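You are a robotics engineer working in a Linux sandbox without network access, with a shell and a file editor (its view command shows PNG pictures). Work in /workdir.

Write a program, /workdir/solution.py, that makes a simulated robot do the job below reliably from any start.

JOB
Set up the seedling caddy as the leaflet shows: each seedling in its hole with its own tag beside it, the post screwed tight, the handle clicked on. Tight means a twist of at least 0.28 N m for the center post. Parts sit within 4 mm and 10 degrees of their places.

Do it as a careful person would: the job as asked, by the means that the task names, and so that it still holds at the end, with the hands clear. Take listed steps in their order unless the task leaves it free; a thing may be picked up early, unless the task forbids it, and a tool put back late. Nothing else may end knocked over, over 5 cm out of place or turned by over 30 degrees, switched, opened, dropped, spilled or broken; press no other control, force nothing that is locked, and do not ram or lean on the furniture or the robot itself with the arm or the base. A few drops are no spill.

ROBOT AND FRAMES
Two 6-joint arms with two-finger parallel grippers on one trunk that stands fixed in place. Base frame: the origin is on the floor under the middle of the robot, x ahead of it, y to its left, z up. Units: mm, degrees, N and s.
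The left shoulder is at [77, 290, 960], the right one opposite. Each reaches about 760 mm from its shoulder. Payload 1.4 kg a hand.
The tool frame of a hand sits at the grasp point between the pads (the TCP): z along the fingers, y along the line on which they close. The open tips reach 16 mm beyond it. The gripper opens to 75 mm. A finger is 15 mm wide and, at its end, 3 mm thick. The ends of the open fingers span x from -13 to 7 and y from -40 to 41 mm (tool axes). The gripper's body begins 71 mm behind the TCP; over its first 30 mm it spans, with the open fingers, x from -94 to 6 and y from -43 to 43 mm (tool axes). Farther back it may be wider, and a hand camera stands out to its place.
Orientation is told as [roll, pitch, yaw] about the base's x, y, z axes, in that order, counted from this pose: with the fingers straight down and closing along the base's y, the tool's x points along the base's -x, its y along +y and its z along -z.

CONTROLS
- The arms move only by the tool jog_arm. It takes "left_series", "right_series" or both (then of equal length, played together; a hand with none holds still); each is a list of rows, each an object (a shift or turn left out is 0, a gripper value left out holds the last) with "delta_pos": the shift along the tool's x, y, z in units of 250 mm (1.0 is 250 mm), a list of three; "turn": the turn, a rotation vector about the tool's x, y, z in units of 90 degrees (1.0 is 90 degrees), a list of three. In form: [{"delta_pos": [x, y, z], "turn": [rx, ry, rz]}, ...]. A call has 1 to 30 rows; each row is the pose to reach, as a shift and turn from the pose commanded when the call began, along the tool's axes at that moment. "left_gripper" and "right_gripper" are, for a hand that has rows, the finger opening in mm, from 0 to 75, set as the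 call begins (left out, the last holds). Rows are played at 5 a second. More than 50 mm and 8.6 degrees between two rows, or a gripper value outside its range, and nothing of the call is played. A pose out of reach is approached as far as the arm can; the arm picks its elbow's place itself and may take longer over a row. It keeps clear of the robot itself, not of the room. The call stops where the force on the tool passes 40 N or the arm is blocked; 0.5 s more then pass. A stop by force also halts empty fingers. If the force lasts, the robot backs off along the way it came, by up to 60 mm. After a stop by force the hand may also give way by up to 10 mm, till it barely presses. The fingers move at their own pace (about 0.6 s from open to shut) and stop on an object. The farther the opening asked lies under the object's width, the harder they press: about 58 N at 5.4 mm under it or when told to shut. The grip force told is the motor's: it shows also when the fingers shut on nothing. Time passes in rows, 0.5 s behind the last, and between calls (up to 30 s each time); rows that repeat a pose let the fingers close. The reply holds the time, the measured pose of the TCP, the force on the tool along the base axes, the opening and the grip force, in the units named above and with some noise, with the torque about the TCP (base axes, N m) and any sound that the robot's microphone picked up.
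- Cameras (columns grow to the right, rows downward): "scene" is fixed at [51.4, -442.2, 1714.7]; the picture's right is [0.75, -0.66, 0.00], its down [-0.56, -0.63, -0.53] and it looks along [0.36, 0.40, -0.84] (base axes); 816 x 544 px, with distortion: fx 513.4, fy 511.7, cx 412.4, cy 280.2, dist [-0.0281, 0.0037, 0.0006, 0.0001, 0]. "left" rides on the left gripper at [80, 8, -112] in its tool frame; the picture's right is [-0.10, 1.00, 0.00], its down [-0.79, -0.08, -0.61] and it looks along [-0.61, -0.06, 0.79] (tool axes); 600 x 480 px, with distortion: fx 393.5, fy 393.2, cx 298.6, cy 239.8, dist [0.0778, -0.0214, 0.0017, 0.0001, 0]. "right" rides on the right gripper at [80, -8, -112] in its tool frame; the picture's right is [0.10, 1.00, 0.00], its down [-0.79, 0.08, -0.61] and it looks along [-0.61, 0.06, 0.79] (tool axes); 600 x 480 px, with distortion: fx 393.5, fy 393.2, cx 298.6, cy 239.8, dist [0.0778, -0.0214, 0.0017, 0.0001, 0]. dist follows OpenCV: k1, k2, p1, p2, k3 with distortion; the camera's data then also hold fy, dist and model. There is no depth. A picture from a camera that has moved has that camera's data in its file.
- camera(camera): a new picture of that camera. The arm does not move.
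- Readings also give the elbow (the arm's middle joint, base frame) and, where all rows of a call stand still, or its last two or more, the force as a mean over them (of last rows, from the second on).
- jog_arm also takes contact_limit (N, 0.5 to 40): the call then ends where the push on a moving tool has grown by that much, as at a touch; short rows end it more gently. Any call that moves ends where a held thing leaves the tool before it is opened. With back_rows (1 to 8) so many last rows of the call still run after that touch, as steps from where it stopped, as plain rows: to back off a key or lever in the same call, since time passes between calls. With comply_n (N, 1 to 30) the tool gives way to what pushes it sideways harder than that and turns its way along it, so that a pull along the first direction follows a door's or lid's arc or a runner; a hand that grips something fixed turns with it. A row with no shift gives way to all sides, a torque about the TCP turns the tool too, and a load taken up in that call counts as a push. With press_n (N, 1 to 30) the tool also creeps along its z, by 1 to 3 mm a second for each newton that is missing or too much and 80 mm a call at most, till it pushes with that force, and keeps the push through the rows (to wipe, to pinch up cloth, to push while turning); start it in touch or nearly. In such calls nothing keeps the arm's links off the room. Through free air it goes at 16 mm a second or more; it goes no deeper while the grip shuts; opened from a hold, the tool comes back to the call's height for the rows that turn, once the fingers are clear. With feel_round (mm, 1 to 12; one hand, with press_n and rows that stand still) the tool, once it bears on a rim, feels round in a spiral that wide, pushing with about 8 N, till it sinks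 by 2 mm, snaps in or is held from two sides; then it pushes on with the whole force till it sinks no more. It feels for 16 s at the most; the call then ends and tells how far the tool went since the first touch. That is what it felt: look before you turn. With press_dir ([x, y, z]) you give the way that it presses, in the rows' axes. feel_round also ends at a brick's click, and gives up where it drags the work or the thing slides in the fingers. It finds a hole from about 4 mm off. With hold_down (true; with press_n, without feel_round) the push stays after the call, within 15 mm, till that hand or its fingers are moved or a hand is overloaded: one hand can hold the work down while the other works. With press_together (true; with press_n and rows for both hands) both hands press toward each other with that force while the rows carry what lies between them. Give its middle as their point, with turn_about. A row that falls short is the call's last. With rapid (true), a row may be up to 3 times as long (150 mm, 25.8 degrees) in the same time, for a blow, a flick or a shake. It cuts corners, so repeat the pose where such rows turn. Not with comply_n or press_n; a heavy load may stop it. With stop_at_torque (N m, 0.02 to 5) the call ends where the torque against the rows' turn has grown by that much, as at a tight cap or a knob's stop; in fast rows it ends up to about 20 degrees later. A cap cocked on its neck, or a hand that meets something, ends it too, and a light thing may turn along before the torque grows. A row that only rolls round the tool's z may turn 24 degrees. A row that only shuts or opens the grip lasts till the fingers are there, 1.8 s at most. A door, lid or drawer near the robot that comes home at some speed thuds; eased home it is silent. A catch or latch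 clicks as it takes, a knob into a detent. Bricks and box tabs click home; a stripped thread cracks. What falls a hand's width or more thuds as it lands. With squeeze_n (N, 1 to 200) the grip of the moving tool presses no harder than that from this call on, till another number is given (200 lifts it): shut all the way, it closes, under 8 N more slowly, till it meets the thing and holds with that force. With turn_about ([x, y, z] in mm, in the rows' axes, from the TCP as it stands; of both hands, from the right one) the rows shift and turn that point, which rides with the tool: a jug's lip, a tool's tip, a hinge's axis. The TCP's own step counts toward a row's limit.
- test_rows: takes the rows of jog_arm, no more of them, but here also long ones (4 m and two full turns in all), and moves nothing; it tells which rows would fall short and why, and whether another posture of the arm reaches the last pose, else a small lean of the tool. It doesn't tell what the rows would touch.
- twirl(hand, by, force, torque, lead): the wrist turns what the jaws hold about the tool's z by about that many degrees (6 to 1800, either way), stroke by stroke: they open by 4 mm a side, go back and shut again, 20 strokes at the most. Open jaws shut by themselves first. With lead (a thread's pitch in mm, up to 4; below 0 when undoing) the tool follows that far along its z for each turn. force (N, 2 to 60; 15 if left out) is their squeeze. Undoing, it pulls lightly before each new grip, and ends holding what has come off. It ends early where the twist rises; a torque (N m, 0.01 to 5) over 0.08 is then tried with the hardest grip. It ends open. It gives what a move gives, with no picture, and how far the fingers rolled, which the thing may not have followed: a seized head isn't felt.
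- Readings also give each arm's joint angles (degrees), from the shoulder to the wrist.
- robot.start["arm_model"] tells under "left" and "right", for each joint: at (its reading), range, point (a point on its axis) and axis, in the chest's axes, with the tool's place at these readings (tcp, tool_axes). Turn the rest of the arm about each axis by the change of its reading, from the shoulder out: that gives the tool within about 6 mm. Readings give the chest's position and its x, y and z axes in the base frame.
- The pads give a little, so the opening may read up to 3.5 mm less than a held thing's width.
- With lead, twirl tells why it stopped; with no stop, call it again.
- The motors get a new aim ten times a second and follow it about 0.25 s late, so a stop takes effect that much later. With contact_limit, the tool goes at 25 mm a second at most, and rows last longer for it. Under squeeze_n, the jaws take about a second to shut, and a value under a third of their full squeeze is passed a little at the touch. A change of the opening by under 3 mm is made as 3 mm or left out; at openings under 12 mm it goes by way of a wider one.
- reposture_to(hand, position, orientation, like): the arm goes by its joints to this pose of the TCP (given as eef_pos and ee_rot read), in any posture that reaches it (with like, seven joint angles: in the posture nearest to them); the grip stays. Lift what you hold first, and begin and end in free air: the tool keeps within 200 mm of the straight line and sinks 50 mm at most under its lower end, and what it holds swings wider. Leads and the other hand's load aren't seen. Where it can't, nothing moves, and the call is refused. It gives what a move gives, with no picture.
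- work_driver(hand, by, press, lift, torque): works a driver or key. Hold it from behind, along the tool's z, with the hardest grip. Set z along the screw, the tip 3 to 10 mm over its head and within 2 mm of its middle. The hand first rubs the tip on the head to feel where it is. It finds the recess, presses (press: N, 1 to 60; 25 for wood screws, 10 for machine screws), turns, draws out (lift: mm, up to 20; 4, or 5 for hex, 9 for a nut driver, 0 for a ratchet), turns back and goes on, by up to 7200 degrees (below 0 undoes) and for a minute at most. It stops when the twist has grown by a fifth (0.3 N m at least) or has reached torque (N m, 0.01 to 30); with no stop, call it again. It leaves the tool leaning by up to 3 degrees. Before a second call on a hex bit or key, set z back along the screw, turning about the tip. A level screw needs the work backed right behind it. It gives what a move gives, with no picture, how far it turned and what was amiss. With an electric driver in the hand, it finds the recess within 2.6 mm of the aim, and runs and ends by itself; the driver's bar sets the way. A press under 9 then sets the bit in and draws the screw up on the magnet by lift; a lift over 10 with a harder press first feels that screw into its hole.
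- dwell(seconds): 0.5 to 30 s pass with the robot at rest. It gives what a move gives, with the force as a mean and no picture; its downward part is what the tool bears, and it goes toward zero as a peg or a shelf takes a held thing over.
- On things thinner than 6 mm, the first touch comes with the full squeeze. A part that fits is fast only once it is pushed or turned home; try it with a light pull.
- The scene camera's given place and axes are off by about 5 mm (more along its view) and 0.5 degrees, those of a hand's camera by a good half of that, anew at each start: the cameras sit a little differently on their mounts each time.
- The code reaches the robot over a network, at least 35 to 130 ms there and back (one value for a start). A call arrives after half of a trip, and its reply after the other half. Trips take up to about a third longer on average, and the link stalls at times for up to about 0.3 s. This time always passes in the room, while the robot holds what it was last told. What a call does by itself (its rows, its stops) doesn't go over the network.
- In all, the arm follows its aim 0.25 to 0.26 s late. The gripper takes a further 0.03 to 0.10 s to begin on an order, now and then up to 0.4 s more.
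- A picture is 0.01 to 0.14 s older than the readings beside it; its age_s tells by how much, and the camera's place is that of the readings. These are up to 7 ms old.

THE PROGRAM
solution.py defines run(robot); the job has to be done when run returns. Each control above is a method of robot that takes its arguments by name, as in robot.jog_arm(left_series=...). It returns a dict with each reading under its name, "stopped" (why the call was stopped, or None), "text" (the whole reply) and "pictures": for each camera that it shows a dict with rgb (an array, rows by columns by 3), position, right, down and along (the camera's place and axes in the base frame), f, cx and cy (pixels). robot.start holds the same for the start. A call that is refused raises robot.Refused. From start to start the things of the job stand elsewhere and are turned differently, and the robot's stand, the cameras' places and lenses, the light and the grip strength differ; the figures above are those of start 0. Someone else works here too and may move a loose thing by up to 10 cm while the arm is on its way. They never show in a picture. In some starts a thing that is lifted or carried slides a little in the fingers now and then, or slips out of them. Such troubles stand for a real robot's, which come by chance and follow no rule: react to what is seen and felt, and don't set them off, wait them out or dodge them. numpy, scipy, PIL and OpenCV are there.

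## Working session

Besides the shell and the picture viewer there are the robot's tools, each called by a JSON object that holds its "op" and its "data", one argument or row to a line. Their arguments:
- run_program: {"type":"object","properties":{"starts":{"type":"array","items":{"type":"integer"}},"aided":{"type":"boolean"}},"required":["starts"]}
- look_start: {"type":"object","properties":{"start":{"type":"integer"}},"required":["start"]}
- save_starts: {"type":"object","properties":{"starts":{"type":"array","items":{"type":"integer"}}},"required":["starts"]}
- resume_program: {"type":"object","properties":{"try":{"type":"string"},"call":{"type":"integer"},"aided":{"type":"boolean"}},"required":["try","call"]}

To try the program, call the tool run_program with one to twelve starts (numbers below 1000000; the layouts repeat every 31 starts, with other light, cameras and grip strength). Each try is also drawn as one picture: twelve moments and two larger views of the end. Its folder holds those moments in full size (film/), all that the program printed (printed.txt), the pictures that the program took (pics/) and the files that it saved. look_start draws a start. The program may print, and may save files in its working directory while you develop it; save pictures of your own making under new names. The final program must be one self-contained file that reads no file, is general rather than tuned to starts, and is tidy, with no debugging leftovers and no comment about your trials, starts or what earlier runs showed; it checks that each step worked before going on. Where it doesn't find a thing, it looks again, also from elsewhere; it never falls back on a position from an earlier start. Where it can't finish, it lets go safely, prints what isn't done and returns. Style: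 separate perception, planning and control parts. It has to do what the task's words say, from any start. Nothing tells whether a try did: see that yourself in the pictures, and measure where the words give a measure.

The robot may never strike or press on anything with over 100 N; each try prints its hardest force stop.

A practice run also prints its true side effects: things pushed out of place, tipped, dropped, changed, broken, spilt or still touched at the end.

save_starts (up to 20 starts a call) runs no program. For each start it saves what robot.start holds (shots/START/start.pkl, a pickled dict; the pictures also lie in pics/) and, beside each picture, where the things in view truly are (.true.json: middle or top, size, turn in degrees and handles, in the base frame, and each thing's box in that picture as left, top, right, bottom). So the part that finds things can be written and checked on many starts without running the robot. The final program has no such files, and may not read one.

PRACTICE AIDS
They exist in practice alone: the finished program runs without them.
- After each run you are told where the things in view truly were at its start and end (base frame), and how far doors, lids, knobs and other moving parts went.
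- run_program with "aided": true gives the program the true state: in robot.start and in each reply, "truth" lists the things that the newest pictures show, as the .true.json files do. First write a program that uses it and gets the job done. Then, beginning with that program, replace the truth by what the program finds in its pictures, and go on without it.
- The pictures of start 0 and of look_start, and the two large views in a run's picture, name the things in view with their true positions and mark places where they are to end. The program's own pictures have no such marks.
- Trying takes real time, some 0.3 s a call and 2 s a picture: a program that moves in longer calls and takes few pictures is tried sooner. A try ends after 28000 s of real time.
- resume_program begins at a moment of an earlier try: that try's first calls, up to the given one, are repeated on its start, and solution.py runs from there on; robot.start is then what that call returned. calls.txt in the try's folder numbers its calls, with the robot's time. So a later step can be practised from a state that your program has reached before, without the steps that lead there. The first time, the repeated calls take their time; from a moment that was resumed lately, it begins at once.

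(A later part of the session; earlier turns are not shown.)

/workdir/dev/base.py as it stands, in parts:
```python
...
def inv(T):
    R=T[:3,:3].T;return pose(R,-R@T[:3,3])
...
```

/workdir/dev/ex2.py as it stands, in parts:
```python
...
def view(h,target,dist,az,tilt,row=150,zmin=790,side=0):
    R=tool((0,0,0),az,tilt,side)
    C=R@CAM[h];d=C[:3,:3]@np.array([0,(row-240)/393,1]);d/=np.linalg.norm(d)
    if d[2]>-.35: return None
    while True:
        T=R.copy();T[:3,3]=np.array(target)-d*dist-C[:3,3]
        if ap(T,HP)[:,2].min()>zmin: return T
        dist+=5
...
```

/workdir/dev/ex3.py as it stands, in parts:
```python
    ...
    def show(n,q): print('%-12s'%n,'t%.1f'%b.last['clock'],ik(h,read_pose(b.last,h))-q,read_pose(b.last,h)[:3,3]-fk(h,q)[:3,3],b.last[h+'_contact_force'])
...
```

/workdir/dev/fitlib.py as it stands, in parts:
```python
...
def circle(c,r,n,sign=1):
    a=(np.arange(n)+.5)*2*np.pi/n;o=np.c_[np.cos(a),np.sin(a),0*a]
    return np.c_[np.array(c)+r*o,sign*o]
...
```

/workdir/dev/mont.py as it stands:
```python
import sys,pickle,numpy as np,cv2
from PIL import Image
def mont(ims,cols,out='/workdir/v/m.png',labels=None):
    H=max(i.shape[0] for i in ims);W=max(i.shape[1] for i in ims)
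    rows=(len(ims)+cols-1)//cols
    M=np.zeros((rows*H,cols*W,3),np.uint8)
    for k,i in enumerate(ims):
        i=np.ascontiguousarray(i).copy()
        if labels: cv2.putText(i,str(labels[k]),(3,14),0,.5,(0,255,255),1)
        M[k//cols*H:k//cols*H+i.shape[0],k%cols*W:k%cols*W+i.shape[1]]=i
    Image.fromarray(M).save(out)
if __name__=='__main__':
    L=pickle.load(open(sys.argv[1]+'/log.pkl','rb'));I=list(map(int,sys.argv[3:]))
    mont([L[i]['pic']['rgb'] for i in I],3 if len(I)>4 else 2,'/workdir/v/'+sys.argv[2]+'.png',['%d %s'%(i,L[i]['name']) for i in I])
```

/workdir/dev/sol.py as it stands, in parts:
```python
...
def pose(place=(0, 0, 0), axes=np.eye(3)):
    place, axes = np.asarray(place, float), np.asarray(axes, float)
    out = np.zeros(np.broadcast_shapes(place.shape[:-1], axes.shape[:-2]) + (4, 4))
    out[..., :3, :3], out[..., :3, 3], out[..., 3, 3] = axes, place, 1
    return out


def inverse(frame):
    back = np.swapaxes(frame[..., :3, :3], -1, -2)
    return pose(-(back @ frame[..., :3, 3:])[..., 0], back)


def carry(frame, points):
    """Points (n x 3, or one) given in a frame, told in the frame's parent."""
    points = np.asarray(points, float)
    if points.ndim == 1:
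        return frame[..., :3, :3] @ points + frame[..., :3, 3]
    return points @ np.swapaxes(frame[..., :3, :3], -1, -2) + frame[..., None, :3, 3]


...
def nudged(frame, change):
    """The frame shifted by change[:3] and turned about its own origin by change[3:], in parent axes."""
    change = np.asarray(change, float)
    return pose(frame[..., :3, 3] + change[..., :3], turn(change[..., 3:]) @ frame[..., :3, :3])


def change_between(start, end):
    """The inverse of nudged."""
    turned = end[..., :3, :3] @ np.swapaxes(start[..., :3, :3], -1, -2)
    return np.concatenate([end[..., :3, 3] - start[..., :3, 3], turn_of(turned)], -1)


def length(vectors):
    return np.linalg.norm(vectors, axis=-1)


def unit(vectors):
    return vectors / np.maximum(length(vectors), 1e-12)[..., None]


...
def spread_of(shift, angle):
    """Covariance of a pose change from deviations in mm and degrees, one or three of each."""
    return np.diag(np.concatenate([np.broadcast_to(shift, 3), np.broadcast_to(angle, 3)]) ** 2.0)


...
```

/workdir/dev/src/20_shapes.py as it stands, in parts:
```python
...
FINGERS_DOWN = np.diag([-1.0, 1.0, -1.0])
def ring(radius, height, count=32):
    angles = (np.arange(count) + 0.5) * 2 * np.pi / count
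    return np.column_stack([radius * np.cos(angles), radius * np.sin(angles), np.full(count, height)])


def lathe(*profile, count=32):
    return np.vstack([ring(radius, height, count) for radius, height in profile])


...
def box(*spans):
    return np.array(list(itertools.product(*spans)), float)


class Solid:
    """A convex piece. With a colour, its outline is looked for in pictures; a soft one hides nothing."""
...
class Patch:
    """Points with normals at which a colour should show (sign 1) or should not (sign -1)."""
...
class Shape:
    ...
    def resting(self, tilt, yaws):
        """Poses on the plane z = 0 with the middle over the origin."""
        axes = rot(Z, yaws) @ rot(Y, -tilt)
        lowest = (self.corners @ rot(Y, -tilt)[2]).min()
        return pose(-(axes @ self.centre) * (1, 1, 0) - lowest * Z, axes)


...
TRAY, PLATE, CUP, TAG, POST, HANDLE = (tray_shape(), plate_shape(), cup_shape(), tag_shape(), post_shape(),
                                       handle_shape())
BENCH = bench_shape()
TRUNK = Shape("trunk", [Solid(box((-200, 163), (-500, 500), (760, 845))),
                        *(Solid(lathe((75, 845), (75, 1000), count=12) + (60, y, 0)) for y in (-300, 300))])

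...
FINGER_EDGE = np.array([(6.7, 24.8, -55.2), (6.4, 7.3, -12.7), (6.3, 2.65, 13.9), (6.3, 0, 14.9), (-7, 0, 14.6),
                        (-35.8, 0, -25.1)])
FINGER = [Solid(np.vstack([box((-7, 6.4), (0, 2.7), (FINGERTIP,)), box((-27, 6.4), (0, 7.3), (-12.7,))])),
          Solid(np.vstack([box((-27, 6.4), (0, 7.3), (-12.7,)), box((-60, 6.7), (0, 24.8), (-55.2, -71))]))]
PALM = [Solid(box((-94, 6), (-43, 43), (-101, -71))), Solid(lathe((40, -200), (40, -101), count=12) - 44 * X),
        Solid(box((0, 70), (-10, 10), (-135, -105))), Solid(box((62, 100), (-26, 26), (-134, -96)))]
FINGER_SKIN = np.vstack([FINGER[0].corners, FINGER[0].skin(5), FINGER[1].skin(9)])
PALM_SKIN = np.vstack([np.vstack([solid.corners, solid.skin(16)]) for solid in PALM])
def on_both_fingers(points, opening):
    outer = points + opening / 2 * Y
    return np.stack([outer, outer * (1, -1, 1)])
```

```bash
cd /workdir/dev && python3 - <<'E'
s=open('src/20_shapes.py').read()
s=s.replace('''TRUNK = Shape("trunk", [Solid(box((-200, 163), (-500, 500), (760, 845))),
                        *(Solid(lathe((75, 845), (75, 1000), count=12) + (60, y, 0)) for y in (-300, 300))])''','''TRUNK = Shape("trunk", [Solid(box((-200, 170), (-440, 440), (745, 860))),
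                        *(Solid(lathe((70, 845), (70, 1000), count=12) + (60, y, 0)) for y in (-300, 300))])''')
s=s.replace('''        Solid(box((0, 70), (-10, 10), (-135, -105))), Solid(box((62, 100), (-26, 26), (-134, -96)))]''','''        Solid(box((0, 70), (-10, 10), (-135, -108)))]
CAMERA_SKIN = np.vstack([ring(21 * np.cos(rise), 21 * np.sin(rise), 9) for rise in np.radians([-70, -35, 0, 35, 70])])''')
s+='''

def hand_skin(side, opening):
    return np.vstack([*on_both_fingers(FINGER_SKIN, opening), PALM_SKIN, CAMERA_SKIN + (80, 8 * side, -112)])
'''
open('src/20_shapes.py','w').write(s)
E
cat > src/40_perception.py <<'E'


# ---------------------------------------------------------------------------------------------------
# Perception: colours give a thing's rough pose, its edges the exact one
# ---------------------------------------------------------------------------------------------------

RAIL_ROW = 368
EDGE_NOISE = 0.9


def step_up(values, edge, width=0.08):
    return np.clip(0.5 + (values - edge) / (2 * width), 0, 1)


def colour_share(colour, rgb):
    """How much (0 to 1) pixels look like a colour, whatever the light."""
    if colour == "tag":
        return np.maximum.reduce([colour_share(name, rgb) for name in TAG.kind_colours])
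    if colour == "leaf":
        return np.maximum.reduce([colour_share(name, rgb) for name in CUP.kind_colours])
    if colour == "vivid":
        return np.maximum.reduce([colour_share(name, rgb) for name in ("tag", "leaf", "red")])
    red, green, blue = np.moveaxis(np.log(np.maximum(rgb, 0) + 6), -1, 0)
    over_red, over_green = green - red, blue - green
    if colour == "green":
        return step_up(over_red, 0.2) * step_up(over_green, -0.8) * step_up(-over_green, -0.05)
    if colour == "lime":
        return step_up(over_red, -0.02, 0.04) * step_up(-over_green, 0.72)
    if colour == "yellow":
        return step_up(over_red, -0.55) * step_up(-over_red, 0.02, 0.04) * step_up(-over_green, 1.05)
    if colour == "blue":
        return step_up(over_red, 0.15) * step_up(over_green, 0.1)
    if colour == "purple":
        return step_up(-over_red, 0.3) * step_up(over_green, 0.18)
    return step_up(-over_red, 0.72) * step_up(-over_green, -0.2)


def is_edge_of(colour, inner, outer):
    """Whether the colours just inside and just outside suit an edge of a face of this colour."""
    if colour == "pale":
        return (inner[..., 2] > 1.07 * outer[..., 2] + 2) & (colour_share("vivid", inner) < 0.5)
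    if colour == "finger":
        return (outer.sum(-1) > 1.3 * inner.sum(-1)) & (inner.max(-1) < 125)
    inside = colour_share(colour, inner)
    return (inside > 0.45) & (colour_share(colour, outer) < inside - 0.4)


class View:
    """A hand camera's picture without its distortion, and the pose from which it was taken."""

    def __init__(self, picture):
        self.lens = np.array([[picture["f"], 0, picture["cx"]], [0, picture["fy"], picture["cy"]], [0, 0, 1]])
        self.size = np.array(picture["rgb"].shape[1::-1])
        columns, rows = cv2.initUndistortRectifyMap(self.lens, np.array(picture["dist"], float), None, self.lens,
                                                    tuple(self.size), cv2.CV_32FC1)
        flat = cv2.remap(picture["rgb"].astype(np.float32), columns, rows, cv2.INTER_LANCZOS4,
                         borderMode=cv2.BORDER_REPLICATE)
        self.rgb = cv2.GaussianBlur(flat, (0, 0), 0.7)
        self.free = (columns > 2) & (columns < self.size[0] - 3) & (rows > 2) & (rows < RAIL_ROW)
        self.free[[0, 1, -1]] = self.free[:, [0, 1, -2, -1]] = False
        self.frame = np.eye(4)
        self.shares = {}

    @property
    def eye(self):
        return self.frame[:3, 3]

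    def rays(self, points):
        return (points - self.eye) @ (self.frame[:3, :3] @ self.lens.T)

    def pixels(self, points):
        rays = self.rays(points)
        return np.where(rays[..., 2:] > 10, rays[..., :2] / np.maximum(rays[..., 2:], 10), -1e4)

    def pick(self, image, pixels):
        cells = np.clip(pixels + 0.5, 0, self.size - 1).astype(np.int32)
        return image[cells[..., 1], cells[..., 0]]

    def shows(self, points):
        return self.pick(self.free, self.pixels(points))

    def covered(self, point_sets, margin=0):
        """The pixels within the outlines of convex sets of points."""
        mask = np.zeros(self.free.shape, np.uint8)
        for points in point_sets:
            pixels = self.pixels(points[self.rays(points)[:, 2] > 10])
            if len(pixels) > 2:
                cv2.fillConvexPoly(mask, cv2.convexHull(np.round(pixels * 8).astype(np.int32)), 1, shift=3)
        return cv2.dilate(mask, np.ones((2 * margin + 1,) * 2)) > 0

    def hide_fingers(self, tool, opening):
        self.free &= ~self.covered([carry(tool, corners) for solid in FINGER
                                    for corners in on_both_fingers(solid.corners, opening)], 3)

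    def contrast(self):
        """The log of each pixel's blue against that of its surroundings."""
        blue, free = np.log(np.maximum(self.rgb[..., 2], 0) + 10), self.free.astype(np.float32)
        around = cv2.blur(cv2.blur(blue * free, (51, 51)), (51, 51))
        return blue - around / np.maximum(cv2.blur(cv2.blur(free, (51, 51)), (51, 51)), 1e-3)

    def share(self, colour):
        if colour not in self.shares:
            if colour == "any":
                share = np.ones(self.free.shape)
            elif colour == "pale":
                share = step_up(self.contrast(), 0.02, 0.12) * (1 - self.share("vivid"))
            elif colour == "soil":
                share = step_up(-cv2.medianBlur(self.contrast(), 5), 0.2, 0.12)
                share = np.where(self.share("vivid") > 0.5, 0.4, share)
            else:
                share = colour_share(colour, self.rgb)
            self.shares[colour] = share.astype(np.float32)
        return self.shares[colour]


def blocked(eye, points, placed, beyond=False):
    """Which points lie behind one of the placed solids; with beyond, also those in front of one."""
    hit = np.zeros(len(points), bool)
    ways, distances = unit(points - eye), length(points - eye)
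    for solid, frame in placed:
        near = np.flatnonzero(~hit & (length(np.cross(ways, carry(frame, solid.centre) - eye)) < solid.radius))
        if solid.soft or not near.size:
            continue
        heights = solid.planes[:, :3] @ carry(inverse(frame), eye) + solid.planes[:, 3] + (-0.6 if beyond else 0.3)
        rates = ways[near] @ frame[:3, :3] @ solid.planes[:, :3].T
        crossings = -heights / np.where(np.abs(rates) < 1e-9, 1e-9, rates)
        enters = np.where(rates < 0, crossings, 0).max(1)
        leaves = np.where(rates >= 0, crossings, np.inf).min(1)
        hit[near] = (enters < leaves) & (beyond | (enters < distances[near] - 1))
    return hit


def perpendicular(vectors):
    return unit(np.stack([vectors[..., 1], -vectors[..., 0]], -1))


def outline_of(view, corners, spacing=4.0):
    """Points on the outline of a convex solid, and the outline's normals in the picture."""
    pixels = view.pixels(corners)
    if pixels.min() < -3000:
        return np.zeros((0, 3)), np.zeros((0, 2))
    order = cv2.convexHull(pixels.astype(np.float32), returnPoints=False)[:, 0]
    following = np.roll(order, -1)
    steps = pixels[following] - pixels[order]
    marks = np.concatenate([[0], np.cumsum(length(steps))])
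    along = np.arange(spacing / 2, marks[-1], spacing)
    index = np.searchsorted(marks, along) - 1
    shares = ((along - marks[index]) / length(steps[index]))[:, None]
    return corners[order[index]] * (1 - shares) + corners[following[index]] * shares, perpendicular(steps[index])


def edges_of(view, shape, frame, placed):
    """The points of a thing's edges that should be in sight, and their normals in the picture."""
    own = [(solid, frame) for solid in shape.solids]
    points, normals = [np.zeros((0, 3))], [np.zeros((0, 2))]
    for solid in shape.solids:
        if solid.colour and (solid.colour != "pale" or frame[2, 2] < 0.6):
            outline, outward = outline_of(view, carry(frame, solid.corners))
            free = ~blocked(view.eye, outline, [pair for pair in own if pair[0] is not solid and pair[0].colour], True)
            points.append(outline[free])
            normals.append(outward[free])
    if len(shape.creases):
        places, ways = carry(frame, shape.creases[:, :3]), shape.creases[:, 3:6] @ frame[:3, :3].T
        toward = unit(view.eye - places)
        facing = np.sum(toward * ways, 1) * shape.creases[:, 6]
        counts = (toward @ frame[:3, 2] > 0.2) & ((shape.creases[:, 6] == 0) | (facing > 0.1))
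        counts &= ~blocked(view.eye, places + 0.3 * frame[:3, 2], own)
        outward = perpendicular(view.pixels(places + 0.1 * np.cross(frame[:3, 2], ways)) - view.pixels(places))
        outward *= np.sign(np.sum(outward * (view.pixels(places + 0.1 * ways) - view.pixels(places)), 1))[:, None]
        points.append(places[counts])
        normals.append(outward[counts])
    points, normals = np.vstack(points), np.vstack(normals)
    pixels = view.pixels(points)
    seen = view.pick(view.free, pixels) & view.pick(view.free, pixels - 2 * normals)
    if len(shape.creases):
        seen &= view.pick(view.share("vivid"), pixels - 2 * normals) < 0.5
    seen[seen] = ~blocked(view.eye, points[seen], placed)
    return points[seen], normals[seen]


def finger_edges(view, tool, opening):
    counts = (14, 10, 1, 4, 16)
    runs = [np.linspace(start, end, count + 2)[1:-1] for start, end, count in zip(FINGER_EDGE, FINGER_EDGE[1:], counts)]
    ahead = np.vstack(runs) + 0.01 * np.repeat(np.diff(FINGER_EDGE, axis=0), counts, 0)
    points, ahead = (carry(tool, on_both_fingers(row, opening).reshape(-1, 3)) for row in (np.vstack(runs), ahead))
    normals = perpendicular(view.pixels(ahead) - view.pixels(points)) * np.repeat([1, -1], sum(counts))[:, None]
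    return points[view.shows(points)], normals[view.shows(points)]


def nearest_edges(view, pixels, normals, reach, colour):
    """How far along each normal a suitable edge lies, and whether there is one."""
    offsets = np.arange(-np.ceil(reach.max()) - 2.5, np.ceil(reach.max()) + 2.6, 0.5)
    lines = pixels[:, None] + offsets[:, None] * normals[:, None]
    profiles = sum(cv2.remap(view.rgb, (lines + aside * perpendicular(normals)[:, None]).astype(np.float32), None,
                             cv2.INTER_LINEAR, borderMode=cv2.BORDER_REPLICATE) for aside in (-1.2, 0, 1.2)) / 3
    slopes = length(profiles[:, 3:-5] - profiles[:, 5:-3])
    before, here, after = slopes[:, :-2], slopes[:, 1:-1], slopes[:, 2:]
    offsets = offsets[5:-5]
    suitable = (here >= before) & (here > after) & (here > 2.5) & (np.abs(offsets) <= reach[:, None])
    suitable &= view.pick(view.free, lines[:, 5:-5])
    suitable[suitable] = is_edge_of(colour, profiles[:, 1:-9][suitable], profiles[:, 9:-1][suitable])
    merits = suitable * np.sqrt(here) * np.exp(-0.5 * (offsets / (0.8 * reach[:, None])) ** 2)
    best = (np.arange(len(pixels)), merits.argmax(1))
    between = 0.25 * (before - after)[best] / np.minimum((before - 2 * here + after)[best], -1e-6)
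    return offsets[best[1]] + np.clip(between, -0.25, 0.25), suitable[best]


@dataclass
class Fit:
    """A pose from edges, what the picture alone tells of it, and how many edge points were in sight and agreed."""
    frame: np.ndarray
    spread: np.ndarray
    information: np.ndarray
    pull: np.ndarray
    seen: int
    agreed: int

    @property
    def quality(self):
        return self.agreed / max(self.seen, 1)


def fit_edges(view, edges, colour, expected, spread, start=None, reaches=(10, 7, 5, 3, 2, 2)):
    """Moves a pose, within its expected spread, till the edges that `edges` gives for it meet those of the picture."""
    frame, stiffness = expected if start is None else start, np.linalg.inv(spread)
    fit = Fit(expected, spread, np.zeros((6, 6)), np.zeros(6), 0, 0)
    for limit in reaches:
        points, normals = edges(frame)
        if len(points) < 8:
            break
        pixels, arms = view.pixels(points), points - frame[:3, 3]
        slopes = np.column_stack([np.sum((view.pixels(points + 0.1 * way) - pixels) * normals, 1) * 10
                                  for way in (X, Y, Z)])
        slopes = np.hstack([slopes, np.radians(np.cross(arms, slopes))])
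        reach = np.clip(3 * np.sqrt(np.einsum("ni,ij,nj->n", slopes, spread, slopes)), 2, limit)
        offsets, found = nearest_edges(view, pixels, normals, reach, colour)
        drift, move = change_between(expected, frame), np.zeros(6)
        for scale in (limit / 2, limit / 3, max(limit / 5, 0.6)):
            weights = found / (1 + ((offsets - slopes @ move) / scale) ** 2) / max(EDGE_NOISE, scale / 2) ** 2
            information = slopes.T @ (slopes * weights[:, None])
            pull = slopes.T @ (weights * offsets)
            move = np.linalg.solve(information + stiffness, pull - stiffness @ drift)
        frame = nudged(frame, move)
        agreed = int(np.sum(found & (np.abs(offsets - slopes @ move) < 1.2)))
        fit = Fit(frame, np.linalg.inv(information + stiffness), information, pull - information @ move, len(points),
                  agreed)
    return fit


def fit_shape(view, shape, placed, expected, spread, start=None):
    colour = "pale" if len(shape.creases) else shape.solids[0].colour
    return fit_edges(view, lambda frame: edges_of(view, shape, frame, placed), colour, expected, spread, start)


class Matcher:
    """Scores many poses of a shape by the colours at the places where its patches would show."""

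    def __init__(self, view, explained=()):
        self.view, self.maps = view, {}
        self.open = view.free & ~view.covered(explained, 2)

    def votes(self, colour, points):
        if colour not in self.maps:
            self.maps[colour] = cv2.blur((2 * self.view.share(colour) - 1) * self.open, (3, 3))
        return self.view.pick(self.maps[colour], self.view.pixels(points))

    def score(self, patches, frames):
        """From -1 to 1; what is out of sight counts nothing."""
        total, weight = 0.0, 0.0
        for patch in patches:
            points = carry(frames, patch.spots[:, :3])
            normals = patch.spots[:, 3:] @ np.swapaxes(frames[:, :3, :3], 1, 2)
            facing = np.sum(normals * unit(self.view.eye - frames[:, None, :3, 3]), -1)
            areas = np.maximum(facing, 0) + ~patch.spots[:, 3:].any(1)
            parts = [(patch.sign, points, areas)]
            if patch.rimmed:
                margin = 0.018 * length(self.view.eye - frames[:, None, :3, 3])[..., None]
                parts.append((-1, points + margin * normals, np.maximum(0.35 - np.abs(facing), 0)))
            for sign, places, shares in parts:
                mean = np.sum(self.votes(patch.colour, places) * shares, 1) / np.maximum(shares.sum(1), 0.5)
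                total, weight = total + sign * patch.weight * mean, weight + patch.weight
        return total / weight

    def climb(self, patches, frame, spread, rounds=6):
        """The best pose near a first guess, and its score."""
        random, root = np.random.default_rng(1), np.linalg.cholesky(spread)
        for scale in np.geomspace(1, 0.15, rounds):
            changes = np.vstack([np.zeros(6), scale * random.normal(size=(90, 6)) @ root.T])
            scores = self.score(patches, nudged(frame, changes))
            frame = nudged(frame, changes[np.argsort(-scores)[:5]].mean(0))
        return frame, self.score(patches, frame[None])[0]

    def search(self, shape, rest, places, count):
        """The best poses of a shape that rests on one of the places, well apart from each other."""
        round_from_above = rest.tilt == 0 and shape.period == 0
        yaws = np.zeros(1) if round_from_above else np.arange(0, 360 if rest.tilt else shape.period, 12.0)
        poses = shape.resting(rest.tilt, yaws)
        keys = carry(poses, np.array(rest.key, float))
        places = places[self.votes(rest.key_colour, places + keys[0, 2] * Z) > 0.2]
        if not len(places):
            return []
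        poses[:, :2, 3] -= keys[:, :2]
        frames = (pose(places)[:, None] @ poses).reshape(-1, 4, 4)
        sparse = [Patch(p.colour, p.spots[::max(1, len(p.spots) // 60)], p.weight, p.sign, p.rimmed) for p in rest.patches]
        scores = np.concatenate([self.score(sparse, frames[i:i + 2000]) for i in range(0, len(frames), 2000)])
        found, middles = [], carry(frames, shape.centre)
        while len(found) < count and scores.max() > 0.12:
            best = scores.argmax()
            found.append(self.climb(rest.patches, frames[best], spread_of((4, 4, 2), (2, 2, 7))))
            scores[length(middles - middles[best]) < 0.7 * shape.radius] = -1
        return found


def kind_votes(view, shape, frame, placed):
    """How much of each kind's colour shows on a tag or a plant."""
    points = carry(frame, shape.kind_spots)
    points = points[view.shows(points) & ~blocked(view.eye, points, placed)]
    votes = np.array([view.pick(view.share(colour), view.pixels(points)).sum() for colour in shape.kind_colours])
    return votes / len(shape.kind_spots)
E
cat src/*.py > sol.py
cat > vis.py <<'E'
from sol import *
import pickle,time,sys
from mont import mont
np.set_printoptions(precision=2,suppress=True,linewidth=170)
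def camT(p):
    R=np.array([p['right'],p['down'],p['along']]).T;u,_,v=np.linalg.svd(R);return pose(p['position'],u@v)
def readT(r,h): return pose(r[h+'_eef_pos'],Rotation.from_euler('xyz',r[h+'_ee_rot'],degrees=True).as_matrix()@FINGERS_DOWN)
def base_img(v):
    im=np.clip(v.rgb,0,255).astype(np.uint8).copy();im[~v.free]//=2;im[~v.free,2]+=40;return im
def draw(im,v,P,col=(255,0,0),z=1):
    for u in v.pixels(P): cv2.circle(im,tuple(np.round((u+.5)*z-.5).astype(int)),1 if z>1 else 0,col,-1)
E
python3 - <<'E'
from vis import *
ims=[]
for s,idx in((2,(5,15,19)),(21,(13,)),(14,(5,15)),(30,(15,)),(10,(14,))):
    L=pickle.load(open(f'../runs/009_start{s}/log.pkl','rb'))
    for i in idx:
        e=L[i];v=View(e['pic']);v.frame=camT(e['pic']);v.hide_fingers(readT(e['read'],e['cam']),75)
        c=np.zeros(v.rgb.shape)
        for n,col in dict(green=(0,150,0),lime=(160,255,0),yellow=(255,200,0),blue=(0,100,255),purple=(200,0,255),red=(255,0,0)).items(): c+=v.share(n)[...,None]*col
        g=np.stack([v.share('pale'),v.share('pale'),v.share('pale')*.6+v.share('soil')*.4],-1)*255*v.free[...,None]
        ims.append(cv2.resize(np.hstack([base_img(v),np.clip(c,0,255).astype(np.uint8),g.astype(np.uint8)])[:370],None,fx=.55,fy=.55,interpolation=cv2.INTER_AREA))
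mont(ims,2,'../v/a.png')
E
```

```text
(no output)
```

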